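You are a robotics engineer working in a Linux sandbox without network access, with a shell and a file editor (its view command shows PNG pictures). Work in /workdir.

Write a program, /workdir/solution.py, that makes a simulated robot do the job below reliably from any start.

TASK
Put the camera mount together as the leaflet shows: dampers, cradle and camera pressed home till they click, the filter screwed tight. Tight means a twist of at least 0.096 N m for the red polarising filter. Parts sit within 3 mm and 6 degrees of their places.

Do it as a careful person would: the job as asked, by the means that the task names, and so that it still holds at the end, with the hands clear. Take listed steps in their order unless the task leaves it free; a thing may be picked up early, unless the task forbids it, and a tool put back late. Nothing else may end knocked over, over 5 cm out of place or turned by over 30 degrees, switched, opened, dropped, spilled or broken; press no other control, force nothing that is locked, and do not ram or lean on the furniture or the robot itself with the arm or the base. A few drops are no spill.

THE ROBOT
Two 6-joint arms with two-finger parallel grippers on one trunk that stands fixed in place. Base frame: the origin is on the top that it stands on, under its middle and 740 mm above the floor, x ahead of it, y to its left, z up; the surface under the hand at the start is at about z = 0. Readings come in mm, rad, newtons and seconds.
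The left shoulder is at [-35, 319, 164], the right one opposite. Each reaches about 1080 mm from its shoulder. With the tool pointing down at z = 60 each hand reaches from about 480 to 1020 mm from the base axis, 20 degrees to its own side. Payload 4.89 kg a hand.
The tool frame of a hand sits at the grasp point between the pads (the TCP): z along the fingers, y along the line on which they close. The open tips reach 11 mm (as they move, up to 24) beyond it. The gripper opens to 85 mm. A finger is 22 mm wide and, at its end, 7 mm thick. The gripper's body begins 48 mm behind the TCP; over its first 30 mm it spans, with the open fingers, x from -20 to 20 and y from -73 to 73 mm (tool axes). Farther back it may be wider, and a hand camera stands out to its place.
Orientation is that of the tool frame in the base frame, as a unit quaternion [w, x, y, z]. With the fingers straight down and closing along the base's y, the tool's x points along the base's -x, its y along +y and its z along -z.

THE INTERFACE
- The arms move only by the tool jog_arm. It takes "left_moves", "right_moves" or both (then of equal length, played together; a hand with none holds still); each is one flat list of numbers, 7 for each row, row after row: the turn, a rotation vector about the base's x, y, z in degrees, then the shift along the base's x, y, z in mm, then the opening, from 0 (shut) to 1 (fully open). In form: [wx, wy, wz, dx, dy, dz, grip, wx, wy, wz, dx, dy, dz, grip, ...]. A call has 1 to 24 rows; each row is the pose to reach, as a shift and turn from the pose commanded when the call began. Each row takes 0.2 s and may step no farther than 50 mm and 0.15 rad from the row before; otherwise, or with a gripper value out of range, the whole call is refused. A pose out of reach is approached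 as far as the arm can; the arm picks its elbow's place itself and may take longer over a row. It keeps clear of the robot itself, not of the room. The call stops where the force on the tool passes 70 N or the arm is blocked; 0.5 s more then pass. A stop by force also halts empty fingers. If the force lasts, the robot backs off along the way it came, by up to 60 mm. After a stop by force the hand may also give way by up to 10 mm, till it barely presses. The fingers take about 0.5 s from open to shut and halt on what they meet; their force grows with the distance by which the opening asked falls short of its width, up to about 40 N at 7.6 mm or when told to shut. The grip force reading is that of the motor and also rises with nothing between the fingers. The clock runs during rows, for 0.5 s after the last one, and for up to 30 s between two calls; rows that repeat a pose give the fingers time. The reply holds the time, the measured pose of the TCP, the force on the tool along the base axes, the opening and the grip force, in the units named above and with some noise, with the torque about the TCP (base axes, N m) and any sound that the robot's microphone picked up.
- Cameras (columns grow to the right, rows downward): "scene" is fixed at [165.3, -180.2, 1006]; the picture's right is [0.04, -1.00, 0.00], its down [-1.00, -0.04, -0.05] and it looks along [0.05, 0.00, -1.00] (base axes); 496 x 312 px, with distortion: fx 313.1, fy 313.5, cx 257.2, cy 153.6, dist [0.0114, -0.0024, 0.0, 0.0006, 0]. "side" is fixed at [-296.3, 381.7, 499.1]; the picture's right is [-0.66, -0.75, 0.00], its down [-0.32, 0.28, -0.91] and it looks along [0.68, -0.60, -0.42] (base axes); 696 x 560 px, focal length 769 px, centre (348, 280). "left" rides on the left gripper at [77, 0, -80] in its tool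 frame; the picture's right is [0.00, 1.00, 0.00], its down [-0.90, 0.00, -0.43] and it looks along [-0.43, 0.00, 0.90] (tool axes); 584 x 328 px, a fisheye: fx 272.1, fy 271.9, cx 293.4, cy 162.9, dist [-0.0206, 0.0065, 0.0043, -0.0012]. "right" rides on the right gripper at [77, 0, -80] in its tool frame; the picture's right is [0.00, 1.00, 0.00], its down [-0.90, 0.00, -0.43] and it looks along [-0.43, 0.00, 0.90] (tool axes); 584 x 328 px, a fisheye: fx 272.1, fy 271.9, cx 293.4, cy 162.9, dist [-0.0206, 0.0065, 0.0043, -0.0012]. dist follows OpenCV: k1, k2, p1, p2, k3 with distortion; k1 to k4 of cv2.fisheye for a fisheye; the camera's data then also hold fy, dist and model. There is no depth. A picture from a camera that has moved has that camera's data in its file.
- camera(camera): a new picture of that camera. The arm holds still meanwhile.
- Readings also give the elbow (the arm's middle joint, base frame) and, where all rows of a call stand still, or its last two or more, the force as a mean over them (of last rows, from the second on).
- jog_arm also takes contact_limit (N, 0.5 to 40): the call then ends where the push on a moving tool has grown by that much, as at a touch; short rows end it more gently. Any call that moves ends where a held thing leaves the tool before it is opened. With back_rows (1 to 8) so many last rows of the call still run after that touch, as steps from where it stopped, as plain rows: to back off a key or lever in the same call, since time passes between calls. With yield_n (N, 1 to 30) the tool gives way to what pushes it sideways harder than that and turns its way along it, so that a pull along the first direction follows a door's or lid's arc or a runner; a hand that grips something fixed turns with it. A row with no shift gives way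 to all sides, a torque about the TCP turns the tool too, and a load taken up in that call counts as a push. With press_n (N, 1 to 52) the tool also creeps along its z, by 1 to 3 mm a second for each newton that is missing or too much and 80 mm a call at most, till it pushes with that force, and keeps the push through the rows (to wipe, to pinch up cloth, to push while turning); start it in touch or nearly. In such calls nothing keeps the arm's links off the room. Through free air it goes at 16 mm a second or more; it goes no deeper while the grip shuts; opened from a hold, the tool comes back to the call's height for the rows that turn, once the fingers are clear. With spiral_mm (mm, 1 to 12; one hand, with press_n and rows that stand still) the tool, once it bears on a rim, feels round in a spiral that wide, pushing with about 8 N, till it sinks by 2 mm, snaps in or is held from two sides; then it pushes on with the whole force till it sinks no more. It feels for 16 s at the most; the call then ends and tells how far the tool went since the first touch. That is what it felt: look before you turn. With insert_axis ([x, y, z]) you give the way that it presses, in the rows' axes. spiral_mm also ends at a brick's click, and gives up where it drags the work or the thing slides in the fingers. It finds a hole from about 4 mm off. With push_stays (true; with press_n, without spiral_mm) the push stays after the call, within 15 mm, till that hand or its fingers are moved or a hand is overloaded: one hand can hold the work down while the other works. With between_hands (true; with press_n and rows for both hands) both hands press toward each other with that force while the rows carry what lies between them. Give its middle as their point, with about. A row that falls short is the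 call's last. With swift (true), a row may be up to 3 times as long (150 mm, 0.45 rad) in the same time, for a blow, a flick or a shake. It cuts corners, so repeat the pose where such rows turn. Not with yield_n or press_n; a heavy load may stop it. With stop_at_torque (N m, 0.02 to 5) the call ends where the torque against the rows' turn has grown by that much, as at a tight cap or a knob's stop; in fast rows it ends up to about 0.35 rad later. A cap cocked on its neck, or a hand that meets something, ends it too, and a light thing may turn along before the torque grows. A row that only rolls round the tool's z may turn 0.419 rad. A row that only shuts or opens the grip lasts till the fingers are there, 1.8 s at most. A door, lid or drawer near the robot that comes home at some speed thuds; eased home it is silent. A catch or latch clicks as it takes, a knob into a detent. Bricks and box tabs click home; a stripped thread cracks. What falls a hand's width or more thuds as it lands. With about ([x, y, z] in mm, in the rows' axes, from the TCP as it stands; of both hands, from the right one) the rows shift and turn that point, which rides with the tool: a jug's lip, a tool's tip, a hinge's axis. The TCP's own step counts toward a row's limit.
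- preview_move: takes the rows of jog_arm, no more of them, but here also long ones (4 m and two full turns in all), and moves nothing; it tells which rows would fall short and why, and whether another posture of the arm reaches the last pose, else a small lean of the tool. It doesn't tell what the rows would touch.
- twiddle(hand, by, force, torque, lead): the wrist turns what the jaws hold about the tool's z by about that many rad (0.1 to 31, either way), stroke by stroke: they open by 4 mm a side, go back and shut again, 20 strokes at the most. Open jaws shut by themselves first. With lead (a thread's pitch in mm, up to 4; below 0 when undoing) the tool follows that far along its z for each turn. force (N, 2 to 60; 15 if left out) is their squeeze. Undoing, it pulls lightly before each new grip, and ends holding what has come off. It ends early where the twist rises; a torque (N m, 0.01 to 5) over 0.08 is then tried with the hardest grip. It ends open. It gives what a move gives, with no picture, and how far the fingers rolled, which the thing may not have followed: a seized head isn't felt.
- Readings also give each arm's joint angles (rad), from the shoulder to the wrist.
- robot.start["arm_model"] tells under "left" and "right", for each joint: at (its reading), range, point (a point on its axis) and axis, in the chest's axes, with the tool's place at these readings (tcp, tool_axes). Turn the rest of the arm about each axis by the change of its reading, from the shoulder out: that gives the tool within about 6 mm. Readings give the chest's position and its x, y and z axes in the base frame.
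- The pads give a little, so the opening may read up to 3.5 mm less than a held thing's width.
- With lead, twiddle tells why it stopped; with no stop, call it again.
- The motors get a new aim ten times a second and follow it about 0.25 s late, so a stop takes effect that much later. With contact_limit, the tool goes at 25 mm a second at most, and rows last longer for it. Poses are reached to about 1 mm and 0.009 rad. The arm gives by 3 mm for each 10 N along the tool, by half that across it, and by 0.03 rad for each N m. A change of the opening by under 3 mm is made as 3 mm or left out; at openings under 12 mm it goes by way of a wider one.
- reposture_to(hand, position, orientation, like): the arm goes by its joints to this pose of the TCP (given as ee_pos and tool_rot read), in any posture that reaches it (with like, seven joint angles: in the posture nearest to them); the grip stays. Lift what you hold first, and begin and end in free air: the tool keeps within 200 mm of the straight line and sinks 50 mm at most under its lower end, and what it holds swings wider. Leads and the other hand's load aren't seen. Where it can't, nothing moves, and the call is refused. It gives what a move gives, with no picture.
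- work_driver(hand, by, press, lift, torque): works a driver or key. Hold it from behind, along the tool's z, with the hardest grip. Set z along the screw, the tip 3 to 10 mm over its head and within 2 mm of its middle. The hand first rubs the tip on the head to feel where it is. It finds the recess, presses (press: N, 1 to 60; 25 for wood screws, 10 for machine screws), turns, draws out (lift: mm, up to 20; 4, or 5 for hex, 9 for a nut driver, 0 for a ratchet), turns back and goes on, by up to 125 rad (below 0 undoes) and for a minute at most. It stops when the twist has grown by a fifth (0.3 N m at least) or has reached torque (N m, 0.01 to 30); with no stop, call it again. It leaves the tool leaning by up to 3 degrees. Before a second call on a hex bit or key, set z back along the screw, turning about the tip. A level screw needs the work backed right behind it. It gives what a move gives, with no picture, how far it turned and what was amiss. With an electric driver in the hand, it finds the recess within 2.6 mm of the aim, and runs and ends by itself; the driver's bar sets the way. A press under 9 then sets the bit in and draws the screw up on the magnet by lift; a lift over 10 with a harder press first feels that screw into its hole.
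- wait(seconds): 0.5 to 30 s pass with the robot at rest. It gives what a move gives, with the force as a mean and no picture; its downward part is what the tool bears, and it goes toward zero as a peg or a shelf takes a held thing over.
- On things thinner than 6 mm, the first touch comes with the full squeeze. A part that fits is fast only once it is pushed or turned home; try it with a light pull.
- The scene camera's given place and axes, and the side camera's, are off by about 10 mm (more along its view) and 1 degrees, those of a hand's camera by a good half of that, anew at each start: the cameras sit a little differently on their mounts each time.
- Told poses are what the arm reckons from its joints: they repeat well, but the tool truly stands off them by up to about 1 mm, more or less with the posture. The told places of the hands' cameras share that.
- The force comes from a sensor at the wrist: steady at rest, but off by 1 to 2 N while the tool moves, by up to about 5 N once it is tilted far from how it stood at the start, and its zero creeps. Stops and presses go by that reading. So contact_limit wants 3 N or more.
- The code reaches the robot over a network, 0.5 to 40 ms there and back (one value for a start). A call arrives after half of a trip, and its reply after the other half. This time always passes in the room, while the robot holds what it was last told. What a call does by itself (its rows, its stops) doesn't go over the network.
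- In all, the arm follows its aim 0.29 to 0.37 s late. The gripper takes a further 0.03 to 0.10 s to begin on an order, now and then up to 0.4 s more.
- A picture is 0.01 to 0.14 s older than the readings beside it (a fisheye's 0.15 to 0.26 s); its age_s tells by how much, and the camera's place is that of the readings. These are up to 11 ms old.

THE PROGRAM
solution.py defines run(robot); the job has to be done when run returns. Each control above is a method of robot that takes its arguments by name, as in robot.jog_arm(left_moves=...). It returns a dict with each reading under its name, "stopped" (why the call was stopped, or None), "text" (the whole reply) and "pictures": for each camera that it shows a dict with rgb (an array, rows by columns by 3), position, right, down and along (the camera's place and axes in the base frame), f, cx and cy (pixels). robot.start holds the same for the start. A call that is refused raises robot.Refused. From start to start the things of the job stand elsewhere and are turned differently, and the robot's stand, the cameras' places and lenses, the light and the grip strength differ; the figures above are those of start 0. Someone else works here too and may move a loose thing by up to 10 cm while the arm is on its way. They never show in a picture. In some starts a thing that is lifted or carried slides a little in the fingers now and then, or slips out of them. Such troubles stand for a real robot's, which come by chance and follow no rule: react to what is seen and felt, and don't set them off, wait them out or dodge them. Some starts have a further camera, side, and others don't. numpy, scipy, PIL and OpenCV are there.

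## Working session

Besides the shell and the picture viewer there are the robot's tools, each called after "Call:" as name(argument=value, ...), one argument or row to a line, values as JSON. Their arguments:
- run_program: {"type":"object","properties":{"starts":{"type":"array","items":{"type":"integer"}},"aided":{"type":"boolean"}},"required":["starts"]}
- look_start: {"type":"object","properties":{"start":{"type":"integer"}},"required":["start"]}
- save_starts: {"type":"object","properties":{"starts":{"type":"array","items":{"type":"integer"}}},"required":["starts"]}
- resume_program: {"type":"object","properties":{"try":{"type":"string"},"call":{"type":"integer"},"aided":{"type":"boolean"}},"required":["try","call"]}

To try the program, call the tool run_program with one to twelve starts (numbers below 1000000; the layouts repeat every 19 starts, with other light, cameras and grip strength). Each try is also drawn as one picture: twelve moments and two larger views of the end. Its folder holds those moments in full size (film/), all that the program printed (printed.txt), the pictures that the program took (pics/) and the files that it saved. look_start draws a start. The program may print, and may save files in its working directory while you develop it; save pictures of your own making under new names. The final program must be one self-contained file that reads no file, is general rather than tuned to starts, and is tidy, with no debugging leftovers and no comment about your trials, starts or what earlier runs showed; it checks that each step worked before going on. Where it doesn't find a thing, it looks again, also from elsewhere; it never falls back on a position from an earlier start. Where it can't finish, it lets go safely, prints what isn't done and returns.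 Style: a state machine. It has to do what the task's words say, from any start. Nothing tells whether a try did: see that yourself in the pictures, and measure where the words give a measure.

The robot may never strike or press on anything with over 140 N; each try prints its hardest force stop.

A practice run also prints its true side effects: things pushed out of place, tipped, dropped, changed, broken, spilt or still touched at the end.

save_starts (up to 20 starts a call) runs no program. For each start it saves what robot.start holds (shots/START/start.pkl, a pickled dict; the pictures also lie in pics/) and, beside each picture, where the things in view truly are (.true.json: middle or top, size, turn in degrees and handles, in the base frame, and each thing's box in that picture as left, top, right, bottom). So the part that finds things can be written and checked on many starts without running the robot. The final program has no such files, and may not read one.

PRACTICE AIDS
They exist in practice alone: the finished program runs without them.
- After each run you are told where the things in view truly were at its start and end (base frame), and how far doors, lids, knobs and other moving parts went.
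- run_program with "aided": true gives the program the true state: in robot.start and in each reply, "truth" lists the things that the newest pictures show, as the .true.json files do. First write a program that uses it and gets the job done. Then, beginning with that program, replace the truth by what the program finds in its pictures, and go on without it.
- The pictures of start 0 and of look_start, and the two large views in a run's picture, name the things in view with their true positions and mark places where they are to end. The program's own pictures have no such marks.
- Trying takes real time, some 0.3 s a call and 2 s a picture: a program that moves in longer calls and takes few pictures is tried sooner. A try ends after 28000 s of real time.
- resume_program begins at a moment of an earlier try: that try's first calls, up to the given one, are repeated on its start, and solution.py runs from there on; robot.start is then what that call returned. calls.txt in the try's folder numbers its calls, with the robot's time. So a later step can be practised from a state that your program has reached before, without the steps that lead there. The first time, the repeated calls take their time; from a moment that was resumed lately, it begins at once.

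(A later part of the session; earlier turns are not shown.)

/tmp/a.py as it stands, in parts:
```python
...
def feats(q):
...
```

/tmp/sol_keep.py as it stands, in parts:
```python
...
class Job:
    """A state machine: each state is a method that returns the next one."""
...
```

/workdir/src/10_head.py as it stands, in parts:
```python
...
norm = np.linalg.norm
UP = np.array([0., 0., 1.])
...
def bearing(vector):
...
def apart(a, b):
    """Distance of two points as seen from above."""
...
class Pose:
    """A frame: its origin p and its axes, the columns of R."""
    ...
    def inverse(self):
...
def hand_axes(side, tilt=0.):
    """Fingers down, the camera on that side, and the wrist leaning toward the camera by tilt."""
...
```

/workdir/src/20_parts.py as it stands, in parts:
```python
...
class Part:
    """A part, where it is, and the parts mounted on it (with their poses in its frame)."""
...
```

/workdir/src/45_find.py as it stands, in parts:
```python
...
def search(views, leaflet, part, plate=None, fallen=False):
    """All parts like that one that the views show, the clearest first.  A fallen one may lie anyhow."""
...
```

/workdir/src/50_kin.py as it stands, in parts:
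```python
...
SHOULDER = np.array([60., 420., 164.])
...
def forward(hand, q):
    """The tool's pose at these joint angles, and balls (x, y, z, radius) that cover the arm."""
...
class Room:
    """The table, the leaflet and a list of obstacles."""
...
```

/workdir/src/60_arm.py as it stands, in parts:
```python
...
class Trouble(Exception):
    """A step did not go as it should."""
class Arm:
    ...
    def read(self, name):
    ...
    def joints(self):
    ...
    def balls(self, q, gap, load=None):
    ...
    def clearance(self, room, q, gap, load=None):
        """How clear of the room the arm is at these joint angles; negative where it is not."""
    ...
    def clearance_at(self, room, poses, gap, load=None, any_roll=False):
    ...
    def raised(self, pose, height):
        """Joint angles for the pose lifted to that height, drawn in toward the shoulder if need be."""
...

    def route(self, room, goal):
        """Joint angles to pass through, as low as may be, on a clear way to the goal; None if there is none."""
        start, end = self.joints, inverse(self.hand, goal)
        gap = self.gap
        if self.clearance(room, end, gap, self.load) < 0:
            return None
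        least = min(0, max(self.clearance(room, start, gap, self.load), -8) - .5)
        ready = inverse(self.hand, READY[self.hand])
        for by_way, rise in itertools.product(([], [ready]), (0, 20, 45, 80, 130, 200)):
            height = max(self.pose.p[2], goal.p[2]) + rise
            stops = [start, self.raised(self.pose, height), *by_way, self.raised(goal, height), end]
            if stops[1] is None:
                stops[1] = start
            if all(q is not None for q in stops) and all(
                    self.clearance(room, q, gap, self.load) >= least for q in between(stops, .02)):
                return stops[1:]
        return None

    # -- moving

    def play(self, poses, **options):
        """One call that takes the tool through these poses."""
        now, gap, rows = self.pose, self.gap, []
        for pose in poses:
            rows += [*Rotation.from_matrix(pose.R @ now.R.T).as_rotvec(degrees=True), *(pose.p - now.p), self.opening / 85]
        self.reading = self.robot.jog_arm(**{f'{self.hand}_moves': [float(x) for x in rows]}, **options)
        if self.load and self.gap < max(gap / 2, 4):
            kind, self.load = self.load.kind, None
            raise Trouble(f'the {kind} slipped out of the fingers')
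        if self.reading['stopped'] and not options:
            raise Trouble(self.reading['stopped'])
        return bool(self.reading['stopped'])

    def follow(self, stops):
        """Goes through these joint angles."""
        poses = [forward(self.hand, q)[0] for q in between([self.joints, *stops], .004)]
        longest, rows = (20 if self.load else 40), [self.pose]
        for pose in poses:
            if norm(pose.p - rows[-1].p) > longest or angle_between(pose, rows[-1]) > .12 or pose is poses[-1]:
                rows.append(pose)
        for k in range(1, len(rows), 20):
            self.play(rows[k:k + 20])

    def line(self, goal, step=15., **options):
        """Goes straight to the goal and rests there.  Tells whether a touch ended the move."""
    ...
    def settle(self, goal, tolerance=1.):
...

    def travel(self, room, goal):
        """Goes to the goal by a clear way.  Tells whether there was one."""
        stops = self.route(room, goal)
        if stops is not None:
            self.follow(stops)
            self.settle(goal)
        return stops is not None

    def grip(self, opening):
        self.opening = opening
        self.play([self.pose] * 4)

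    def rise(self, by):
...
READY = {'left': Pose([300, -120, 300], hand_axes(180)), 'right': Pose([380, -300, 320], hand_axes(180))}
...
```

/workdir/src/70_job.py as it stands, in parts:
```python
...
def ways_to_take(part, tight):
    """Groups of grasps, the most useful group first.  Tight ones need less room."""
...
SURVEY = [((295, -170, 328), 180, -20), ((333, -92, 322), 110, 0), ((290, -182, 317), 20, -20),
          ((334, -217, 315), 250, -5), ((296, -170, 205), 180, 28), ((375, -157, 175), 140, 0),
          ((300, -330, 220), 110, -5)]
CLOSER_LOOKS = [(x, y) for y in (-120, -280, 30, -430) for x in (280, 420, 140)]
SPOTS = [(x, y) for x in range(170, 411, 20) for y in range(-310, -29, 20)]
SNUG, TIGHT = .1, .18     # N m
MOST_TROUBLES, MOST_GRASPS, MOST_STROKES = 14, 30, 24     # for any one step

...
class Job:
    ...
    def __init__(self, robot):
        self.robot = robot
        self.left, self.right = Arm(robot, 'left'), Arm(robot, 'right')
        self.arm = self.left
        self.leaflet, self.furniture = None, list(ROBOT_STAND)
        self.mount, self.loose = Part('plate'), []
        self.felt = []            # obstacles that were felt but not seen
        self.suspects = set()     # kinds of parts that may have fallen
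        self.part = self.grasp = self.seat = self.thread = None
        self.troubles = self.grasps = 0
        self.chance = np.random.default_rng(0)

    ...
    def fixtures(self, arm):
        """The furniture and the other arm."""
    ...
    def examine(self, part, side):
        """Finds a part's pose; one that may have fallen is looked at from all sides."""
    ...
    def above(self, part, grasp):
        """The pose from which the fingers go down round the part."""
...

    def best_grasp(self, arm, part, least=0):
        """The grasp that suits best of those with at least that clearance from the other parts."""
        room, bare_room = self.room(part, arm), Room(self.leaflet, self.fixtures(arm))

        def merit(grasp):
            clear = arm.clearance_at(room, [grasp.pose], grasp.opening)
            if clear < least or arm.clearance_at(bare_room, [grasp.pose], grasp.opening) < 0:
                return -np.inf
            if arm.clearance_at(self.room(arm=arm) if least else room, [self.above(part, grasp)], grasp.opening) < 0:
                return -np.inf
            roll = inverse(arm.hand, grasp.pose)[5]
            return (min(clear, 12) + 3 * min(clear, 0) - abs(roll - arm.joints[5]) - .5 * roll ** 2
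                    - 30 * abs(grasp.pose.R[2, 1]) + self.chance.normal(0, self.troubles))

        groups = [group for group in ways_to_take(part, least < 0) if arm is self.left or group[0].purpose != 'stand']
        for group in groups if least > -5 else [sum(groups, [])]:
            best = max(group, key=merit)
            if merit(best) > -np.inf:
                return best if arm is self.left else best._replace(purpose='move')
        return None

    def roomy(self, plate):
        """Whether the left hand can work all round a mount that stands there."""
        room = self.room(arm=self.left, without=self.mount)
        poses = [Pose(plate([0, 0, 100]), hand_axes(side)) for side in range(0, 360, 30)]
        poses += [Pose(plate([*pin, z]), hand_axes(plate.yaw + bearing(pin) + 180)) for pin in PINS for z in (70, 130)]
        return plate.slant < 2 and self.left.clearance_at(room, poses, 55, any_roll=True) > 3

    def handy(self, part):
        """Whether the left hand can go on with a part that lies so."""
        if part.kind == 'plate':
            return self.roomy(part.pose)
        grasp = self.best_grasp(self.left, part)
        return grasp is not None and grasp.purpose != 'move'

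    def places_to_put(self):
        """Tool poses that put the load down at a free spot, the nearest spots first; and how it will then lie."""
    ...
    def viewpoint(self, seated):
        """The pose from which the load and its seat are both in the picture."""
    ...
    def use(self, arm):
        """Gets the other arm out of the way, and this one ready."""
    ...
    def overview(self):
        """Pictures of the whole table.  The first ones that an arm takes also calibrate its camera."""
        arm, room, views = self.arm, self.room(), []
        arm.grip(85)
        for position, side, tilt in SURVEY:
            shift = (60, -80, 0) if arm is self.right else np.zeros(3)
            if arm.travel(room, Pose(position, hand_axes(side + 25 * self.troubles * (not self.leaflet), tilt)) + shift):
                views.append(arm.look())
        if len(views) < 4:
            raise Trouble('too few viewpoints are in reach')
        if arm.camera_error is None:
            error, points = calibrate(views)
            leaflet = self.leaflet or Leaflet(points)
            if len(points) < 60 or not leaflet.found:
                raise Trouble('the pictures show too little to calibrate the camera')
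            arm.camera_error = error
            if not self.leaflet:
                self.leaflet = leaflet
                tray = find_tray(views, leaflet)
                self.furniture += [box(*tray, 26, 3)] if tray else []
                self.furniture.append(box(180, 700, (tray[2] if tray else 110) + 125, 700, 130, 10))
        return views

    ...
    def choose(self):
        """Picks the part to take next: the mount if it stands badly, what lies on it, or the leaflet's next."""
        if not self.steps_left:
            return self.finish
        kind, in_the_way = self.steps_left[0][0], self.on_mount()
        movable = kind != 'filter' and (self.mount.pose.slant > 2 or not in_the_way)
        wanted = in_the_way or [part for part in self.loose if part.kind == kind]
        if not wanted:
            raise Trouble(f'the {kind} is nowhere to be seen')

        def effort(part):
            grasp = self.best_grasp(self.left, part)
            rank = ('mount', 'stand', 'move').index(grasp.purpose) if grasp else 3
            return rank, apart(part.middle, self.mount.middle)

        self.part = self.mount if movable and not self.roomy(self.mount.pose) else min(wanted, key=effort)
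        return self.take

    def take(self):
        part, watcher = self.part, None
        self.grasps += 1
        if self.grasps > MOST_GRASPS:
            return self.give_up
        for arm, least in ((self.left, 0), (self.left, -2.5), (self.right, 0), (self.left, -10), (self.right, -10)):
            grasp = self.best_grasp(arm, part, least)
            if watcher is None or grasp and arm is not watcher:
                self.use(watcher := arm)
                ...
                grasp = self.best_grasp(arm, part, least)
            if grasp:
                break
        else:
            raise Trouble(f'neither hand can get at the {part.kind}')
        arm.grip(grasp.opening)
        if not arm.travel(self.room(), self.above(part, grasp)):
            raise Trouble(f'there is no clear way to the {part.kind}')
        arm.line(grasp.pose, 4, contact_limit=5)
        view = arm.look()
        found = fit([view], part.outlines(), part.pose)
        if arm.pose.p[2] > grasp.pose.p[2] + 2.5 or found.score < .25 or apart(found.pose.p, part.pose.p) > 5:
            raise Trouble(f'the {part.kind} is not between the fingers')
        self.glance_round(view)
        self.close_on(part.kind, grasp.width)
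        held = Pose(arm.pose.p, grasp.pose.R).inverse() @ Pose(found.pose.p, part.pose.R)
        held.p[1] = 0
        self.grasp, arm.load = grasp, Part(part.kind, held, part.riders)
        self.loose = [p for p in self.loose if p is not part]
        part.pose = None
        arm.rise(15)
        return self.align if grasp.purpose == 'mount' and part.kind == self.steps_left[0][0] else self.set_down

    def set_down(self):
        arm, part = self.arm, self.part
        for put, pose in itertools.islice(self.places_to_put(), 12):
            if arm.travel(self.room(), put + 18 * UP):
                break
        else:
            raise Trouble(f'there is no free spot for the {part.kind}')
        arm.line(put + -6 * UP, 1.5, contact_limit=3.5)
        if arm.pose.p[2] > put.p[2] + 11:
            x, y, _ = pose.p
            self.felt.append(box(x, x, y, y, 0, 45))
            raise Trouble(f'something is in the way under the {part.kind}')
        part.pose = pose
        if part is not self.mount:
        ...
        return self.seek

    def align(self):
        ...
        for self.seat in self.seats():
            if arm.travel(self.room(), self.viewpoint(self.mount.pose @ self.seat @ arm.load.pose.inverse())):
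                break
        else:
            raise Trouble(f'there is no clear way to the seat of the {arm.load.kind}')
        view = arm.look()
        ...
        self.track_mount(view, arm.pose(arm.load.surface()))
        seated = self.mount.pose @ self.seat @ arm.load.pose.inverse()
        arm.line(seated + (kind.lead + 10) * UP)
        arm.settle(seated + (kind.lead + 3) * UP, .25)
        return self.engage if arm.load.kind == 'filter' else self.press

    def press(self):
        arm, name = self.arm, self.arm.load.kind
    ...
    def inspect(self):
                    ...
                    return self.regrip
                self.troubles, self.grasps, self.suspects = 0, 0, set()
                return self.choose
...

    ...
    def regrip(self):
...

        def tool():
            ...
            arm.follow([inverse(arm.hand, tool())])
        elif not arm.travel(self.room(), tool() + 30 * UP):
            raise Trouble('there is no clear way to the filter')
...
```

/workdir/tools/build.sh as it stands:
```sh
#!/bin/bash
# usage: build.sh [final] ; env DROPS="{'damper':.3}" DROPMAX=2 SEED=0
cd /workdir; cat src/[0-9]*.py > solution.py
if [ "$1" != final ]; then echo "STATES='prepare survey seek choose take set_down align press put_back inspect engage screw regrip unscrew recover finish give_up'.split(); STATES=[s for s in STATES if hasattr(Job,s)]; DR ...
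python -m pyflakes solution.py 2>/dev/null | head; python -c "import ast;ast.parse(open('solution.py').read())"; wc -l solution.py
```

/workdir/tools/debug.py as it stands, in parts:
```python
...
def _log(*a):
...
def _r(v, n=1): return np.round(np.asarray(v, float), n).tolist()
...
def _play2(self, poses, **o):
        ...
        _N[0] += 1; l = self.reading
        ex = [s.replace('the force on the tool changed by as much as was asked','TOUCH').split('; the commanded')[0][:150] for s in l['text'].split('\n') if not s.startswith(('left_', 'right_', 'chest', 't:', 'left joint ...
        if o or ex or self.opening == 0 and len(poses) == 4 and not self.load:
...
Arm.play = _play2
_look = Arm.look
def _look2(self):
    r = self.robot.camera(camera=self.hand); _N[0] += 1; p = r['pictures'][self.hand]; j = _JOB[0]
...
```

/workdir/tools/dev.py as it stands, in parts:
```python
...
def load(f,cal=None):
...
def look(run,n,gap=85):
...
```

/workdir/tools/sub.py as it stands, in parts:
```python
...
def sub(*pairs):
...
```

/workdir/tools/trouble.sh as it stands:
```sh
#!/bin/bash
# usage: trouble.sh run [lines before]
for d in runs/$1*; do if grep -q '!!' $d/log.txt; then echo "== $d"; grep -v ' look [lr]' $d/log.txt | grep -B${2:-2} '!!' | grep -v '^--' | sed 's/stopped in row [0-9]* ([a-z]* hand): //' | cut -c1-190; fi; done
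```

```bash
cd /workdir && cat > /tmp/b.py <<'E'
exec(open('/tmp/a.py').read().split("print('good min'")[0])
rows=[]
for qs,t in D:
    m=re.search(r'row (\d+): (.*?); short by (\S+) mm',t); k=int(m[1])-1 if m else 19
    f=feats(qs[k]); 
    if f[1]<60: rows.append((f[1],qs[k].round(2)[:5],np.round(f)[[2,3,4,7,8,11]].astype(int),(m[2][-22:]+' '+m[3]) if m else 'ok'))
rows.sort(key=lambda r:r[0])
for r in rows[::2]: print(round(r[0]),*r[1:])
E
python /tmp/b.py | tail -n +2
```

```text
-50 [1.31 0.96 0.47 1.03 1.92] [ 76 237  53 119  60  51] ok
-29 [1.27 0.88 0.9  1.79 1.57] [ 92 219 -39  73  82 114] uld meet the other arm 14.0
-28 [1.23 0.91 0.88 1.82 1.4 ] [106 234  -6  82 133 140] ok
-23 [1.22 0.89 0.88 1.67 1.27] [110 234 -23  91 120 149] uld meet the other arm 5.0
-12 [1.29 0.8  0.8  1.77 1.61] [ 84 200   0 164  32  38] ok
-1 [1.27 0.77 1.07 1.79 1.42] [ 94 182 -21  86 105 118] uld meet the other arm 12.0
0 [1.31 0.76 1.17 1.81 1.74] [ 77 159  -4  35  80  83] uld meet the other arm 3.0
2 [1.2  0.77 1.08 1.59 1.49] [119 200  28  93 160 165] uld meet the other arm 4.0
5 [1.27 0.74 0.97 1.71 1.57] [ 92 184 -13 134  78  85] uld meet the other arm 9.0
8 [1.29 0.74 1.39 2.13 1.57] [ 83 120  -9  21 101 100]  meet the robot's body 15.0
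12 [1.23 0.72 1.42 2.52 1.66] [107 133  34  79 144 146] (1 is at the shoulder) 4.0
17 [1.22 0.7  1.34 2.04 1.57] [110 147 -23  75 111 151] uld meet the other arm 8.0
18 [1.35 0.71 1.   1.49 1.7 ] [ 61 157  24 104  50  52] ok
21 [1.16 0.71 1.07 1.53 1.41] [136 201  49 151 167 171] (1 is at the shoulder) 3.0
26 [1.31 0.68 1.17 1.85 1.57] [ 78 143 -23  98  37  87] uld meet the other arm 11.0
28 [1.29 0.67 1.28 1.95 1.57] [ 85 132 -17  78  57 101] uld meet the other arm 4.0
30 [1.31 0.67 1.15 1.82 1.57] [ 75 141 -25 111  79  80] uld meet the other arm 10.0
30 [1.37 0.68 1.04 1.59 1.64] [ 55 143 -22 120  20  40] uld meet the other arm 11.0
33 [1.33 0.66 1.15 1.81 1.57] [ 70 137 -24 111  18  70] uld meet the other arm 18.0
35 [1.31 0.65 1.08 1.73 1.57] [ 77 143 -14 145  49  62] uld meet the other arm 12.0
36 [1.35 0.66 1.43 2.33 1.77] [59 92 -8 62 68 66] uld meet the other arm 14.0
37 [1.26 0.64 1.46 2.09 1.57] [ 97 105 -28  70  88 130] uld meet the other arm 13.0
39 [1.28 0.63 1.26 1.85 1.74] [ 90 129 -18 100  87 111] ok
39 [1.18 0.63 1.22 1.87 1.4 ] [126 163  46 159 145 149] ok
41 [1.19 0.62 1.3  1.66 1.58] [123 150  69 116 169 174] ok
41 [1.3  0.63 1.35 1.83 1.89] [ 82 112   3  69  96  98] ok
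48 [1.21 0.6  1.35 1.66 1.13] [116 133   6 107  90 160] ok
49 [1.26 0.6  1.18 1.68 1.37] [ 95 134  -5 147  68  96] uld meet the other arm 10.0
50 [1.42 0.65 1.53 1.84 1.7 ] [31 61 24 27 49 46] ok
53 [1.43 0.64 1.29 2.15 1.93] [ 29 102 -26 104  19  17] uld meet the other arm 12.0
54 [1.29 0.59 1.08 1.67 1.57] [ 84 130  18 188  43  46] ok
56 [1.3  0.58 1.44 2.11 1.61] [ 81  90  -5  96 101 106] uld meet the other arm 12.0
57 [1.21 0.57 1.33 1.9  1.57] [117 129  78 149 142 147] ok
58 [1.29 0.58 1.14 1.72 1.57] [ 84 124  22 174  58  61] ok
60 [1.2  0.56 1.24 1.8  1.57] [118 137  56 180 115 119] ok
```

```bash
cd /workdir && cat > /tmp/b.py <<'E'
exec(open('/tmp/a.py').read().split("print('good min'")[0])
bq=[np.array([1.44,.668,1.497,2.121,1.738,1.852]),inverse('left',Pose([156.4,-268.3,36.5],hand_axes(-5,-45)))]
for qs,t in D:
    m=re.search(r'row (\d+): (.*?); short by (\S+) mm',t)
    if m and 'body' in m[2]:
        k=int(m[1])-1
        if feats(qs[k])[3]>0:
            step=norm(forward('left',qs[k])[0].p-forward('left',qs[k-1])[0].p); s=min(1,float(m[3])/step); bq.append(qs[k]*(1-s)+qs[k-1]*s)
def links(q,h='left'):
    t,b=forward(h,q); return b[6,:3],b[13,:3],b[17,:3],t([0,0,-242]),t([0,0,-120])
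for q in bq: print(q.round(2),*[x.round() for x in links(q)])
for q in ([-0.08,-0.49,2.72,2.06,1.59,-0.11],[-0.02,-0.67,2.63,1.79,1.58,-0.05]): print(q,*[x.round() for x in links(np.array(q),'right')])
print('good near')
gs=sorted(good,key=lambda q:feats(q)[7])[:60:6]
for q in gs: print(q.round(2),*[x.round() for x in links(q)])
E
python /tmp/b.py | tail -n +2
```

```text
[1.44 0.67 1.5  2.12 1.74 1.85] [ 94. 159. 498.] [ 137. -163.  278.] [   4. -181.  278.] [  17. -280.  274.] [  36. -272.  154.]
[ 1.48  0.76  1.61  2.55  2.34 -1.82] [ 86. 128. 472.] [ 111. -143.  190.] [ -23. -155.  190.] [ -14. -253.  208.] [  72. -261.  121.]
[ 1.28  0.72  1.4   2.12  1.57 -1.6 ] [140. 152. 484.] [ 235. -169.  281.] [ 106. -207.  281.] [ 135. -303.  281.] [ 135. -303.  159.]
[ 1.23  0.88  0.99  1.63  1.59 -0.03] [168. 110. 434.] [ 292. -243.  317.] [ 165. -287.  317.] [ 198. -379.  292.] [ 190. -349.  174.]
[1.23 0.86 1.1  1.97 1.57 0.24] [169. 116. 440.] [ 292. -224.  288.] [ 165. -270.  288.] [ 199. -364.  288.] [ 199. -364.  166.]
[ 1.26  0.72  1.33  2.23  1.65 -1.82] [146. 154. 484.] [ 253. -178.  305.] [ 125. -219.  305.] [ 155. -313.  323.] [ 171. -331.  203.]
[ 1.22  0.9   1.05  1.94  1.57 -0.41] [173. 108. 430.] [ 297. -235.  287.] [ 171. -281.  287.] [ 205. -375.  287.] [ 205. -375.  165.]
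[-0.08, -0.49, 2.72, 2.06, 1.59, -0.11] [-139. -404.  539.] [ 170. -429.  299.] [ 180. -295.  299.] [ 278. -303.  282.] [ 258. -304.  162.]
[-0.02, -0.67, 2.63, 1.79, 1.58, -0.05] [-204. -415.  497.] [ 159. -422.  348.] [ 161. -288.  348.] [ 260. -290.  331.] [ 239. -291.  211.]
good near
[ 1.43  0.71  1.27  1.58  1.91 -0.66] [ 99. 145. 485.] [ 150. -211.  328.] [  17. -230.  328.] [  30. -321.  289.] [  64. -270.  183.]
[ 1.28  0.72  1.4   2.12  1.57 -1.6 ] [140. 152. 484.] [ 235. -169.  281.] [ 106. -207.  281.] [ 135. -303.  281.] [ 135. -303.  159.]
[ 1.23  0.88  0.99  1.63  1.59 -0.03] [168. 110. 434.] [ 292. -243.  317.] [ 165. -287.  317.] [ 198. -379.  292.] [ 190. -349.  174.]
[ 1.24  0.7   1.42  2.12  1.57 -0.33] [149. 161. 489.] [ 257. -155.  284.] [ 130. -199.  284.] [ 163. -293.  284.] [ 163. -293.  162.]
[1.22 0.85 1.12 1.96 1.57 0.27] [169. 121. 446.] [ 294. -218.  296.] [ 168. -265.  296.] [ 203. -358.  296.] [ 203. -358.  174.]
[ 1.32  0.62  1.33  1.66  1.81 -0.14] [121. 182. 511.] [ 211. -171.  366.] [  81. -204.  366.] [ 105. -297.  338.] [ 125. -257.  225.]
[ 1.25  0.67  1.41  2.08  1.57 -1.18] [143. 171. 498.] [ 252. -154.  308.] [ 125. -196.  308.] [ 157. -291.  308.] [ 156. -291.  186.]
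[1.22 0.83 1.04 1.65 1.59 0.09] [169. 126. 451.] [ 299. -225.  334.] [ 173. -272.  334.] [ 207. -363.  312.] [ 200. -337.  193.]
[ 1.33  0.64  1.43  2.29  1.76 -0.89] [120. 175. 506.] [ 202. -160.  318.] [  72. -192.  318.] [  95. -286.  340.] [ 123. -307.  223.]
[ 1.31  0.56  1.61  2.17  1.57 -0.58] [119. 201. 523.] [ 204. -112.  303.] [  74. -147.  303.] [ 100. -243.  302.] [ 100. -243.  180.]
```

```bash
cd /workdir && cat > /tmp/e.py <<'E'
import sys; sys.path.insert(0,'tools')
from sub import sub
def between(f,a,b):
    s=open(f).read(); i=s.index(a); return s[i:s.index(b,i)] if b else s[i:]
sub(between('src/60_arm.py',"    def route(","    def follow("),'''    def route(self, room, goal):
        """Joint angles to pass through, as low as may be, on a clear way to the goal; None if there is none."""
        start, end = self.joints, inverse(self.hand, goal)
        if self.clearance(room, end, self.gap, self.load) < 0:
            return None
        least = min(0, max(self.clearance(room, start, self.gap, self.load), -8) - .5)
        ready, heights = inverse(self.hand, READY[self.hand]), (self.pose.p[2], goal.p[2])
        for base, by_way, rise in itertools.product((max(heights), min(heights)), ([], [ready]), (0, 20, 45, 80, 130, 200)):
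            stops = [start, self.raised(self.pose, base + rise), *by_way, self.raised(goal, base + rise), end]
            stops = [q for q in stops if q is not None]
            if all(self.clearance(room, q, self.gap, self.load) >= least for q in between(stops, .02)):
                return stops[1:]
        return None

    def moves(self, poses):
        """The rows, as a keyword argument, that take the tool through these poses."""
        now, rows = self.pose, []
        for pose in poses:
            rows += [*Rotation.from_matrix(pose.R @ now.R.T).as_rotvec(degrees=True), *(pose.p - now.p), self.opening / 85]
        return {f'{self.hand}_moves': [float(x) for x in rows]}

    def accepts(self, stops, then):
        """Asks the robot whether it can go through these joint angles and on through these poses."""
        path = list(between([self.joints, *stops], .02))
        poses = [forward(self.hand, path[k])[0] for k in np.linspace(0, len(path) - 1, 20).astype(int)]
        return 'fall short' not in self.robot.preview_move(**self.moves(poses + then))['text']

    # -- moving

    def play(self, poses, **options):
        """One call that takes the tool through these poses."""
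        gap = self.gap
        self.reading = self.robot.jog_arm(**self.moves(poses), **options)
        if self.load and self.gap < max(gap / 2, 4):
            kind, self.load = self.load.kind, None
            raise Trouble(f'the {kind} slipped out of the fingers')
        if self.reading['stopped'] and not options:
            raise Trouble(self.reading['stopped'])
        return bool(self.reading['stopped'])

''')
sub('''    def travel(self, room, goal):
        """Goes to the goal by a clear way.  Tells whether there was one."""
        stops = self.route(room, goal)
        if stops is not None:
            self.follow(stops)
            self.settle(goal)
        return stops is not None

    def grip(self, opening):
        self.opening = opening
        self.play([self.pose] * 4)
''','''    def travel(self, room, goal, *then):
        """Goes to the goal if there is a clear way and the poses to follow are in reach.  Tells whether it did."""
        stops = self.route(room, goal)
        if stops is None or not self.accepts(stops, list(then)):
            return False
        self.follow(stops)
        self.settle(goal)
        return True

    def grip(self, opening):
        if opening != self.opening:
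            self.opening = opening
            self.play([self.pose] * 4)
''')
sub(between('src/70_job.py',"    def best_grasp(","    def roomy("),'''    def grasps(self, arm, part, least=0):
        """The grasps with at least that clearance from the other parts, the most suitable first."""
        room, bare_room = self.room(part, arm), Room(self.leaflet, self.fixtures(arm))

        def merit(grasp):
            clear = arm.clearance_at(room, [grasp.pose], grasp.opening)
            if clear < least or arm.clearance_at(bare_room, [grasp.pose], grasp.opening) < 0:
                return -np.inf
            if arm.clearance_at(room, [self.above(part, grasp)], grasp.opening) < 0:
                return -np.inf
            roll = inverse(arm.hand, grasp.pose)[5]
            return (min(clear, 12) + 3 * min(clear, 0) - abs(roll - arm.joints[5]) - .5 * roll ** 2
                    - 30 * abs(grasp.pose.R[2, 1]) + self.chance.normal(0, self.troubles))

        groups = [group for group in ways_to_take(part, least < 0) if arm is self.left or group[0].purpose != 'stand']
        for group in groups if least > -5 else [sum(groups, [])]:
            rated = sorted(((merit(grasp), grasp) for grasp in group), key=lambda pair: -pair[0])
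            for grasp in [grasp for value, grasp in rated if value > -np.inf][:8]:
                yield grasp if arm is self.left else grasp._replace(purpose='move')

''')
sub("""        grasp = self.best_grasp(self.left, part)
        return grasp is not None and""","""        grasp = next(self.grasps(self.left, part), None)
        return grasp is not None and""")
sub("            grasp = self.best_grasp(self.left, part)\n","            grasp = next(self.grasps(self.left, part), None)\n")
sub(between('src/70_job.py',"    def take(self):","        arm.line(grasp.pose, 4, contact_limit=5)"),'''    def approach(self):
        """Brings a hand over the part: the left one if it can, and with as much room as there is."""
        part, watcher = self.part, None
        self.attempts += 1
        if self.attempts > MOST_ATTEMPTS:
            return self.give_up
        for arm, least in ((self.left, 0), (self.left, -2.5), (self.right, 0), (self.left, -10), (self.right, -10)):
            best = next(self.grasps(arm, part, least), None)
            if watcher is None or best and arm is not watcher:
                self.use(watcher := arm)
                self.examine(part, best.pose.yaw if best else arm.side)
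            for self.grasp in itertools.islice(self.grasps(arm, part, least), 30):
                arm.grip(self.grasp.opening)
                if arm.travel(self.room(), self.above(part, self.grasp), self.grasp.pose):
                    return self.take
        raise Trouble(f'neither hand can get at the {part.kind}')

    def take(self):
        arm, part, grasp = self.arm, self.part, self.grasp
''')
sub("""min(wanted, key=effort)
        return self.take""","""min(wanted, key=effort)
        return self.approach""")
sub("self.troubles = self.grasps = 0","self.troubles = self.attempts = 0","self.troubles, self.grasps, self.suspects","self.troubles, self.attempts, self.suspects","MOST_TROUBLES, MOST_GRASPS,","MOST_TROUBLES, MOST_ATTEMPTS,")
sub("        self.grasp, arm.load = grasp, Part(part.kind, held, part.riders)","        arm.load = Part(part.kind, held, part.riders)")
sub("""islice(self.places_to_put(), 12):
            if arm.travel(self.room(), put + 18 * UP):""","""islice(self.places_to_put(), 80):
            if arm.travel(self.room(), put + 18 * UP, put + -6 * UP):""")
sub("""            if arm.travel(self.room(), self.viewpoint(self.mount.pose @ self.seat @ arm.load.pose.inverse())):
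                break
        else:
""","""            seated = self.mount.pose @ self.seat @ arm.load.pose.inverse()
            if arm.travel(self.room(), self.viewpoint(seated), seated + 20 * UP, seated + -12 * UP):
                break
        else:
            self.cramped.append(self.mount.pose.p)
""")
sub("""        return plate.slant < 2 and self.left.clearance_at(room, poses, 55, any_roll=True) > 3
""","""        return (plate.slant < 2 and all(apart(plate.p, place) > 40 for place in self.cramped)
                and self.left.clearance_at(room, poses, 55, any_roll=True) > 3)
""")
sub("""        self.suspects = set() ""","""        self.cramped = []         # places at which the hand could not work on the mount
        self.suspects = set() """)
sub("SPOTS = [(x, y) for x in range(170, 411, 20) for y in range(-310, -29, 20)]","SPOTS = [(x, y) for x in range(170, 411, 20) for y in range(-310, -29, 20) if apart((x, -y), SHOULDER) > 215]")
sub("""        for position, side, tilt in SURVEY:
            shift""","""        arm.travel(room, READY[arm.hand])
        for position, side, tilt in SURVEY:
            shift""")
sub("""        elif not arm.travel(self.room(), tool() + 30 * UP):""","""        elif not arm.travel(self.room(), tool() + 30 * UP, tool()):""")
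E
python /tmp/e.py; sed -i "s/choose take set_down/choose approach take set_down/" tools/build.sh
python - <<'E'
s=open('/workdir/tools/debug.py').read()
s=s.replace("_look = Arm.look\n","""_accepts = Arm.accepts
def _accepts2(self, stops, then):
    r = _accepts(self, stops, then); _N[0] += 1
    if not r: _log('   preview refuses', _r(forward(self.hand, stops[-1])[0].p, 0), _r(stops[-1], 2))
    return r
Arm.accepts = _accepts2
_look = Arm.look
""").replace(".split('; the commanded')[0][:150]",".split('; the commanded')[0][:200]")
open('/workdir/tools/debug.py','w').write(s)
E
tools/build.sh
```

```text
1523 solution.py
```

Call:
run_program(
  starts=[12,18],
  aided=true,
)

```text
start 12: the program ran to its end; ended at 746 s after 522 calls; force stops 0; side effects: none; picture: runs/023_start12/film.png
truly, at the start (base frame, mm): mount plate middle [346.0, -107.0, 8.0], turned 178.0 degrees; blue rubber damper middle [56.0, -264.0, 8.0], turned 24.0 degrees; blue rubber damper middle [57.0, -127.0, 8.0], turned -146.0 degrees; blue rubber damper middle [170.0, -277.0, 8.0], turned -155.0 degrees; blue rubber damper middle [286.0, -176.0, 8.0], turned -117.0 degrees; orange camera cradle middle [162.0, -153.0, 7.0], turned -35.0 degrees; white survey camera middle [249.0, -310.0, 23.0], turned 157.0 degrees; red polarising filter middle [225.0, -385.0, 6.0], turned -128.0 degrees; camera mount leaflet middle [524.0, -179.0, 133.0], turned -90.0 degrees; scrap tray middle [268.0, 150.0, 12.0], turned 0.0 degrees; ring binder middle [-60.0, -730.0, 450.0], turned -180.0 degrees
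truly, at the end (base frame, mm): mount plate middle [346.0, -111.0, 8.0], turned 176.0 degrees; blue rubber damper middle [389.0, -92.0, 22.0], turned 167.0 degrees; blue rubber damper middle [386.0, -134.0, 22.0], turned -21.0 degrees; blue rubber damper middle [307.0, -87.0, 22.0], turned 85.0 degrees; blue rubber damper middle [304.0, -129.0, 22.0], turned -143.0 degrees; orange camera cradle middle [346.0, -111.0, 34.0], turned 176.0 degrees; white survey camera middle [346.0, -111.0, 53.0], turned 176.0 degrees; red polarising filter middle [346.0, -111.0, 78.0], turned -56.0 degrees; camera mount leaflet middle [524.0, -179.0, 133.0], turned -90.0 degrees; scrap tray middle [268.0, 150.0, 12.0], turned 0.0 degrees
Trouble: the damper is not between the fingers
The camera mount is put together.

start 18: the program ran to its end; ended at 955 s after 745 calls; force stops 0; side effects: none; picture: runs/023_start18/film.png
truly, at the start (base frame, mm): mount plate middle [358.0, -479.0, 8.0], turned -178.0 degrees; blue rubber damper middle [197.0, -382.0, 8.0], turned -8.0 degrees; blue rubber damper middle [379.0, -215.0, 8.0], turned 95.0 degrees; blue rubber damper middle [324.0, -219.0, 8.0], turned -84.0 degrees; blue rubber damper middle [339.0, -152.0, 8.0], turned 101.0 degrees; orange camera cradle middle [349.0, -361.0, 7.0], turned -9.0 degrees; white survey camera middle [174.0, -146.0, 23.0], turned 63.0 degrees; red polarising filter middle [452.0, -198.0, 6.0], turned 97.0 degrees; scrap tray middle [368.0, 50.0, 12.0], turned 0.0 degrees; yellow spinner cone middle [338.0, 250.0, 116.0], turned -90.0 degrees; knurled propeller nut middle [338.0, 250.0, 96.0], turned -90.0 degrees; blue clamp washer middle [338.0, 250.0, 85.0], turned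 -90.0 degrees; new propeller middle [338.0, 250.0, 76.0], turned -90.0 degrees; thruster leaflet middle [632.0, 250.0, 133.0], turned -90.0 degrees; camera mount leaflet middle [630.0, -290.0, 133.0], turned -91.0 degrees
truly, at the end (base frame, mm): mount plate middle [231.0, -272.0, 8.0], turned -178.0 degrees; blue rubber damper middle [197.0, -382.0, 8.0], turned -8.0 degrees; blue rubber damper middle [273.0, -291.0, 22.0], turned 4.0 degrees; blue rubber damper middle [272.0, -249.0, 22.0], turned 7.0 degrees; blue rubber damper middle [191.0, -294.0, 22.0], turned -67.0 degrees; orange camera cradle middle [349.0, -361.0, 7.0], turned -9.0 degrees; white survey camera middle [174.0, -146.0, 23.0], turned 63.0 degrees; red polarising filter middle [452.0, -198.0, 6.0], turned 97.0 degrees; yellow spinner cone middle [338.0, 250.0, 116.0], turned -90.0 degrees; knurled propeller nut middle [338.0, 250.0, 96.0], turned -90.0 degrees; blue clamp washer middle [338.0, 250.0, 85.0], turned -90.0 degrees; new propeller middle [338.0, 250.0, 76.0], turned -90.0 degrees; thruster leaflet middle [632.0, 250.0, 133.0], turned -90.0 degrees; scrap tray middle [368.0, 50.0, 12.0], turned 0.0 degrees; cracked propeller middle [358.0, 425.0, 6.0], turned -6.0 degrees
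Trouble: the damper is not between the fingers
Trouble: neither hand can get at the damper
Trouble: the damper is not to be made out
Trouble: the damper is not to be made out
Trouble: the damper is not to be made out
Trouble: the damper is not to be made out
Trouble: the right arm finds no way back
Trouble: the right arm finds no way back
Trouble: the right arm finds no way back
Trouble: the right arm finds no way back
Trouble: the right arm finds no way back
Trouble: the right arm finds no way back
Trouble: the right arm finds no way back
Trouble: the right arm finds no way back
Trouble: the right arm finds no way back
Not done: mounting a damper, mounting a cradle, mounting a camera, mounting a filter
```

```bash
cd /workdir && tools/trouble.sh 023_start12 4; grep -c "preview ref" runs/023*/log.txt; n=$(grep -n '!!' runs/023_start18/log.txt | head -1 | cut -d: -f1); tail -n +$((n-8)) runs/023_start18/log.txt | awk '/preview refuses/{c++; if(c%6==1)print; next} {print}' | grep -v "look l .* \(32\|31\|20\|17\|22\)[0-9].0\]" | head -75 | cut -c1-230
```

```text
== runs/023_start12
      fit spot/blue [241.6, -224.7, 8.4] d [2.1, 0.9, 0.0] w [0.0, 0.0, -0.9] score 0.90 shown 1.00
take damper t244.5 cpu10
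   #178 t248.4 l {'contact_limit': 5} [225.7, -231.5, 26.1] -156 aim [226.4, -231.5, 26.3] F [-0.5, 0.0, -1.7] Mz -0.01 gap 35.5 0.0 
      fit take/blue [241.5, -224.7, 8.4] d [0.0, 0.0, 0.0] w [0.0, 0.0, 0.0] score 0.00 shown 0.00
  !! Trouble('the damper is not between the fingers')
runs/023_start12/log.txt:12
runs/023_start18/log.txt:60
choose damper t277.9 cpu11
approach damper t277.9 cpu11
   #212 look l [338.0, -143.0, 78.0] -81 0
      fit spot/blue [336.0, -138.9, 8.4] d [-1.2, -0.4, 0.0] w [0.0, -0.0, 1.1] score 0.91 shown 1.00
take damper t288.6 cpu12
   #217 t290.9 l {'contact_limit': 5} [339.3, -155.5, 26.8] -79 aim [339.0, -155.2, 26.3] F [0.5, 1.1, -1.2] Mz 0.03 gap 36.0 0.0 
   #218 look l [339.0, -156.0, 27.0] -79 20
      fit take/blue [336.0, -138.9, 8.4] d [0.0, 0.0, 0.0] w [0.0, 0.0, 0.0] score 0.00 shown 0.00
  !! Trouble('the damper is not between the fingers')
recover damper t290.9 cpu12
survey damper t295.1 cpu12
   preview refuses [334.0, -217.0, 315.0] [0.94, 0.42, 1.15, 1.62, 1.5, 2.17]
   stock pla(232,-270,6/0) dam(376,-102,8/89) dam(200,-381,8/89) cra(349,-360,5/0) cam(174,-145,18/0) fil(452,-197,4/0) 
seek damper t329.3 cpu17
   #254 look l [234.0, -273.0, 85.0] 110 0
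      fit spot/light [232.2, -271.3, 0.0] d [-0.2, -0.3, 0.0] w [0.0, 0.0, 0.2] score 0.75 shown 1.00
choose plate t337.1 cpu17
approach damper t337.1 cpu17
   #258 look l [374.0, -102.0, 96.0] 150 0
   #262 look l [378.0, -101.0, 96.0] 60 0
   #266 look l [379.0, -104.0, 96.0] -30 0
   preview refuses [387.0, -86.0, 93.0] [0.67, 0.36, 1.87, 2.27, 1.31, 1.72]
   #278 look l [379.0, -104.0, 96.0] -30 0
   examined dam(376,-103,8/89)
take damper t363.0 cpu20
   #286 t365.5 l {'contact_limit': 5} [377.9, -101.6, 25.0] 59 aim [377.5, -101.4, 24.9] F [0.8, 0.2, 0.1] Mz 0.0 gap 36.5 0.0 
   #287 look l [378.0, -102.0, 25.0] 59 0
      fit take/blue [381.9, -94.3, 8.4] d [0.3, 0.2, 0.0] w [0.0, 0.0, 1.3] score 0.87 shown 1.00
   #288 t367.3 l {} [377.8, -101.6, 25.2] 59 aim [377.9, -101.6, 25.0] F [1.1, 0.7, 0.8] Mz 0.01 gap 12.8 29.3 
   grasp left move 0 0 36
set_down damper t368.6 cpu20
   #293 t374.5 l {'contact_limit': 3.5} [371.1, -108.5, 25.3] 59 aim [371.0, -108.2, 19.5] F [0.6, 0.5, 0.6] Mz -0.02 gap 12.8 30.0 ['stopped in row 16 (left hand): TOUCH']
seek damper t377.8 cpu20
   #300 look l [231.0, -273.0, 84.0] 59 0
      fit spot/light [232.7, -271.8, 0.0] d [0.4, -0.6, 0.0] w [0.0, 0.0, -0.1] score 0.69 shown 1.00
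choose plate t382.8 cpu20
approach damper t382.8 cpu20
   #306 look l [375.0, -107.0, 77.0] -151 0
      fit spot/blue [374.5, -100.5, 8.7] d [-0.8, 0.5, 0.0] w [-0.0, -0.0, 0.5] score 0.91 shown 1.00
take damper t395.3 cpu21
   #311 t397.8 l {'contact_limit': 5} [366.7, -114.6, 26.0] -120 aim [366.3, -114.8, 26.3] F [0.5, 0.1, -1.2] Mz 0.02 gap 36.5 0.0 
   #312 look l [367.0, -115.0, 26.0] -120 20
      fit take/blue [374.1, -101.2, 8.4] d [-0.5, -0.7, 0.0] w [0.0, 0.0, -0.5] score 0.88 shown 1.00
   #313 t399.6 l {} [366.5, -114.7, 26.5] -120 aim [366.7, -114.6, 26.0] F [-0.8, 0.3, 0.2] Mz -0.02 gap 12.8 30.1 
   grasp left stand 20 -45 36
set_down damper t401.0 cpu21
   #318 t409.0 l {'contact_limit': 3.5} [377.0, -97.7, 25.8] -120 aim [377.1, -97.7, 18.9] F [1.7, 0.6, 3.1] Mz -0.08 gap 12.8 29.5 ['stopped in row 14 (left hand): TOUCH']
seek damper t412.4 cpu21
   #325 look l [233.0, -271.0, 84.0] -120 0
      fit spot/light [231.6, -270.8, 0.0] d [-1.1, 1.0, 0.0] w [0.0, 0.0, -0.0] score 0.73 shown 1.00
choose plate t419.5 cpu21
approach damper t419.5 cpu21
   #330 look l [378.0, -110.0, 79.0] 150 0
      fit spot/blue [372.1, -104.7, 0.0] d [-0.1, 1.5, 0.0] w [0.0, 0.0, 1.1] score 0.93 shown 1.00
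take damper t430.7 cpu21
   #335 t433.6 l {'contact_limit': 5} [372.7, -104.9, 27.7] 126 aim [372.1, -104.7, 28.0] F [0.4, 0.3, -0.2] Mz -0.02 gap 35.5 0.1 
   #336 look l [373.0, -105.0, 28.0] 126 0
      fit take/blue [372.8, -104.7, 0.0] d [0.7, -0.1, 0.0] w [0.0, 0.0, -3.8] score 0.91 shown 1.00
   #337 t435.3 l {} [372.7, -104.9, 27.7] 126 aim [372.7, -104.9, 27.7] F [0.5, 0.1, -0.4] Mz -0.01 gap 16.3 30.6 
   grasp left mount 0 0 36
align damper t436.8 cpu21
   #342 look l [191.0, -294.0, 54.0] 32 0
      fit load_sits_well/blue [191.2, -294.5, 26.3] d [-0.5, 0.6, -0.1] w [-0.0, -0.3, 0.0] score 0.83 shown 0.48
      fit track_mount/light [231.7, -272.3, 0.0] d [0.2, -1.5, 0.0] w [0.0, 0.0, 0.3] score 0.69 shown 0.79
press damper t448.6 cpu22
   #348 t453.6 l {'contact_limit': 25} [192.1, -293.8, 36.7] 32 aim [192.1, -293.8, 24.1] F [0.7, 0.6, 0.4] Mz 0.0 gap 16.3 30.1 ['heard: snap', 'stopped in row 22 (left hand): TOUCH']
inspect damper t457.0 cpu22
   #355 look l [230.0, -273.0, 84.0] 32 0
      fit spot/light [232.1, -272.1, 0.0] d [0.4, 0.2, 0.0] w [0.0, 0.0, 0.1] score 0.77 shown 1.00
      fit inspect/blue [191.7, -294.4, 9.0] d [-0.2, 0.2, 0.0] w [0.0, 0.0, 2.5] score 0.92 shown 1.00
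choose damper t461.3 cpu22
approach damper t461.3 cpu22
   #359 look l [211.0, -376.0, 76.0] 32 15
      fit spot/blue [211.2, -384.2, 8.4] d [0.0, -0.8, 0.0] w [0.0, 0.0, 0.8] score 0.91 shown 1.00
   #369 look r [240.0, -388.0, 65.0] 172 -30
```

```bash
cd /workdir && n=$(grep -n '#359 look' runs/023_start18/log.txt | head -1 | cut -d: -f1); tail -n +$n runs/023_start18/log.txt | awk '/preview refuses/{c++; if(c%3==1)print; next} {print}' | grep -v "look l .* \(32\|31\|20\|17\|22\)[0-9].0\]" | head -42 | cut -c1-200; grep -n "preview ref" runs/023_start12/log.txt; grep -B12 -m1 "no way back" runs/023_start18/log.txt | cut -c1-200
```

```text
   #359 look l [211.0, -376.0, 76.0] 32 15
      fit spot/blue [211.2, -384.2, 8.4] d [0.0, -0.8, 0.0] w [0.0, 0.0, 0.8] score 0.91 shown 1.00
   #369 look r [240.0, -388.0, 65.0] 172 -30
      fit spot/blue [209.8, -382.7, 8.4] d [-1.3, 1.5, 0.0] w [0.0, -0.0, -0.6] score 0.66 shown 1.00
   preview refuses [212.0, -383.0, 51.0] [-0.5, -0.58, 2.71, 1.81, 1.69, -0.33]
  !! Trouble('neither hand can get at the damper')
recover damper t485.1 cpu22
survey damper t489.0 cpu22
   stock pla(232,-271,6/0) dam(200,-381,8/89) cra(349,-360,5/0) cam(174,-145,18/0) fil(452,-197,4/0) 
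seek damper t530.9 cpu28
   #413 look l [233.0, -273.0, 85.0] 110 0
      fit spot/light [232.2, -271.5, 0.0] d [-0.2, -0.2, 0.0] w [0.0, 0.0, 0.1] score 0.79 shown 1.00
choose plate t538.8 cpu28
approach damper t538.8 cpu28
   #417 look l [224.0, -374.0, 92.0] 19 15
   preview refuses [204.0, -362.0, 93.0] [1.18, 0.72, 1.33, 2.27, 1.43, 2.58]
   #424 look l [224.0, -374.0, 91.0] 20 15
   #429 look l [219.0, -374.0, 93.0] -160 -15
   #433 look l [206.0, -357.0, 92.0] 80 15
   examined dam(200,-382,8/89)
   #445 look r [208.0, -337.0, 82.0] 81 30
   #449 look r [246.0, -390.0, 83.0] -9 30
   preview refuses [208.0, -342.0, 85.0] [0.32, -0.49, 2.65, 1.9, 2.03, -1.02]
   #457 look r [241.0, -389.0, 85.0] 171 -30
   #461 look r [242.0, -389.0, 85.0] 171 -30
  !! Trouble('the damper is not to be made out')
recover damper t599.8 cpu36
survey damper t605.0 cpu36
   preview refuses [334.0, -217.0, 315.0] [0.94, 0.42, 1.15, 1.62, 1.5, 2.17]
   stock pla(232,-271,6/0) dam(200,-381,8/89) cra(349,-360,5/0) cam(174,-145,18/0) fil(452,-197,4/0) 
seek damper t646.8 cpu41
   #501 look l [234.0, -272.0, 85.0] 110 0
      fit spot/light [232.4, -271.5, 0.0] d [0.0, -0.3, 0.0] w [0.0, 0.0, 0.2] score 0.76 shown 1.00
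choose plate t654.6 cpu41
approach damper t654.6 cpu41
   #506 look l [224.0, -373.0, 92.0] 20 15
   preview refuses [220.0, -375.0, 93.0] [1.13, 0.85, 1.03, 1.85, 1.31, 1.47]
   #513 look l [224.0, -374.0, 92.0] 20 15
   preview refuses [204.0, -362.0, 93.0] [1.18, 0.72, 1.33, 2.27, 1.43, 2.59]
   #523 look l [242.0, -389.0, 85.0] 170 -30
   #527 look l [205.0, -358.0, 92.0] 80 15
   examined dam(201,-382,9/92)
6:   preview refuses [334.0, -217.0, 315.0] [0.94, 0.42, 1.15, 1.62, 1.5, 2.17]
86:   preview refuses [63.0, -260.0, 77.0] [1.37, 0.57, 1.54, 2.11, 1.57, 1.76]
89:   preview refuses [56.0, -264.0, 52.0] [1.44, 0.65, 1.48, 2.08, 1.74, 1.88]
115:   preview refuses [334.0, -217.0, 315.0] [0.94, 0.42, 1.15, 1.62, 1.5, 2.17]
127:   preview refuses [296.0, -243.0, 95.0] [1.04, 0.6, 1.44, 2.04, 1.57, 2.93]
128:   preview refuses [294.0, -243.0, 95.0] [1.04, 0.6, 1.44, 2.04, 1.57, 2.41]
130:   preview refuses [292.0, -241.0, 95.0] [1.04, 0.6, 1.45, 2.04, 1.57, 1.36]
131:   preview refuses [292.0, -240.0, 95.0] [1.04, 0.59, 1.45, 2.04, 1.57, 0.83]
132:   preview refuses [293.0, -242.0, 95.0] [1.04, 0.6, 1.44, 2.04, 1.57, 1.88]
133:   preview refuses [293.0, -239.0, 95.0] [1.04, 0.59, 1.45, 2.05, 1.57, 0.31]
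134:   preview refuses [294.0, -243.0, 95.0] [1.04, 0.6, 1.44, 2.04, 1.57, 2.41]
135:   preview refuses [314.0, -234.0, 93.0] [0.92, 0.61, 1.42, 1.95, 1.32, 1.23]
   preview refuses [211.0, -378.0, 142.0] [1.14, 0.81, 0.96, 1.75, 1.31, 1.49]
   #699 look l [241.0, -389.0, 86.0] 170 -30
   #703 look l [205.0, -357.0, 92.0] 80 15
   examined dam(200,-382,8/89)
   #713 look r [208.0, -342.0, 86.0] -100 -30
   #717 look r [242.0, -389.0, 85.0] 171 -30
   #721 look r [208.0, -338.0, 82.0] 81 30
   #725 look r [246.0, -390.0, 82.0] -10 30
  !! Trouble('the damper is not to be made out')
recover damper t934.2 cpu69
survey damper t938.6 cpu69
   preview refuses [380.0, -300.0, 320.0] [-0.04, -0.43, 1.97, 1.54, 1.57, -0.04]
  !! Trouble('the right arm finds no way back')
```

```bash
cd /workdir && cat > /tmp/a.py <<'E'
exec(open('tools/dev.py').read())
v=look('023_start18',359)
class R: start={}; Refused=Trouble
j=Job(R); j.leaflet=v.leaflet; j.mount=v.mount; j.left.reading={'left_joint angles':[.7,.2,0,1.5,1.6,1.5,.7]}; j.right.reading={'right_joint angles':[.7,.2,0,1.5,1.6,1.5,.7]}
j.loose=[Part(k,Pose(*p)) for k,p in v.d['loose']]
part=[p for p in j.loose if p.kind=='damper'][0]; print(part.middle, bearing(part.pose.R[:,2]))
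fx=j.fixtures(j.left)
for g in sum(ways_to_take(part,False),[]):
    q=inverse('left',g.pose,True)
    if q is None: print('none'); continue
    b=j.left.balls(q,g.opening); c=np.array([[Room(None,[o]).clearance(x[None]) for x in b] for o in fx]); o,k=np.unravel_index(c.argmin(),c.shape)
    print(g.purpose,round(g.pose.yaw),g.tilt,q.round(2),'clear',c.min().round(),'obst',o,'of',len(fx),'ball',k, 'w/o pole',np.delete(c,2,0).min().round())
E
python /tmp/a.py
```

```text
[ 200.83745543 -381.81509349    8.4       ] 171.39789153915487
stand 171 -45 [1.33 0.91 1.16 2.2  1.89 1.16] clear -51.0 obst 48 of 49 ball 20 w/o pole -51.0
stand 171 -48 [1.31 0.91 1.13 2.15 1.81 1.14] clear -48.0 obst 48 of 49 ball 20 w/o pole -48.0
stand 171 -53 [1.28 0.91 1.1  2.09 1.73 1.13] clear -44.0 obst 48 of 49 ball 20 w/o pole -44.0
move 171 0 [1.23 0.93 1.03 1.96 1.57 1.08] clear -34.0 obst 48 of 49 ball 20 w/o pole -34.0
move -9 0 [ 1.23  0.93  1.03  1.96  1.57 -2.06] clear -30.0 obst 2 of 49 ball 27 w/o pole 16.0
move 171 10 [1.28 0.91 1.1  2.09 1.73 1.13] clear -44.0 obst 48 of 49 ball 20 w/o pole -44.0
move 171 -10 [1.18 0.97 0.95 1.82 1.42 1.03] clear -20.0 obst 2 of 49 ball 27 w/o pole -19.0
move -9 10 [ 1.18  0.97  0.94  1.82  1.42 -2.12] clear -19.0 obst 2 of 49 ball 27 w/o pole 39.0
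move -9 -10 [ 1.28  0.91  1.1   2.09  1.73 -2.02] clear -36.0 obst 2 of 49 ball 27 w/o pole -12.0
move 171 20 [1.33 0.91 1.16 2.2  1.89 1.16] clear -51.0 obst 48 of 49 ball 20 w/o pole -51.0
move 171 -20 [1.14 1.02 0.84 1.66 1.28 0.96] clear -5.0 obst 2 of 49 ball 27 w/o pole -1.0
move -9 20 [ 1.14  1.02  0.83  1.66  1.28 -2.19] clear -4.0 obst 2 of 49 ball 27 w/o pole 41.0
move -9 -20 [ 1.33  0.91  1.16  2.2   1.89 -1.98] clear -42.0 obst 48 of 49 ball 18 w/o pole -42.0
```

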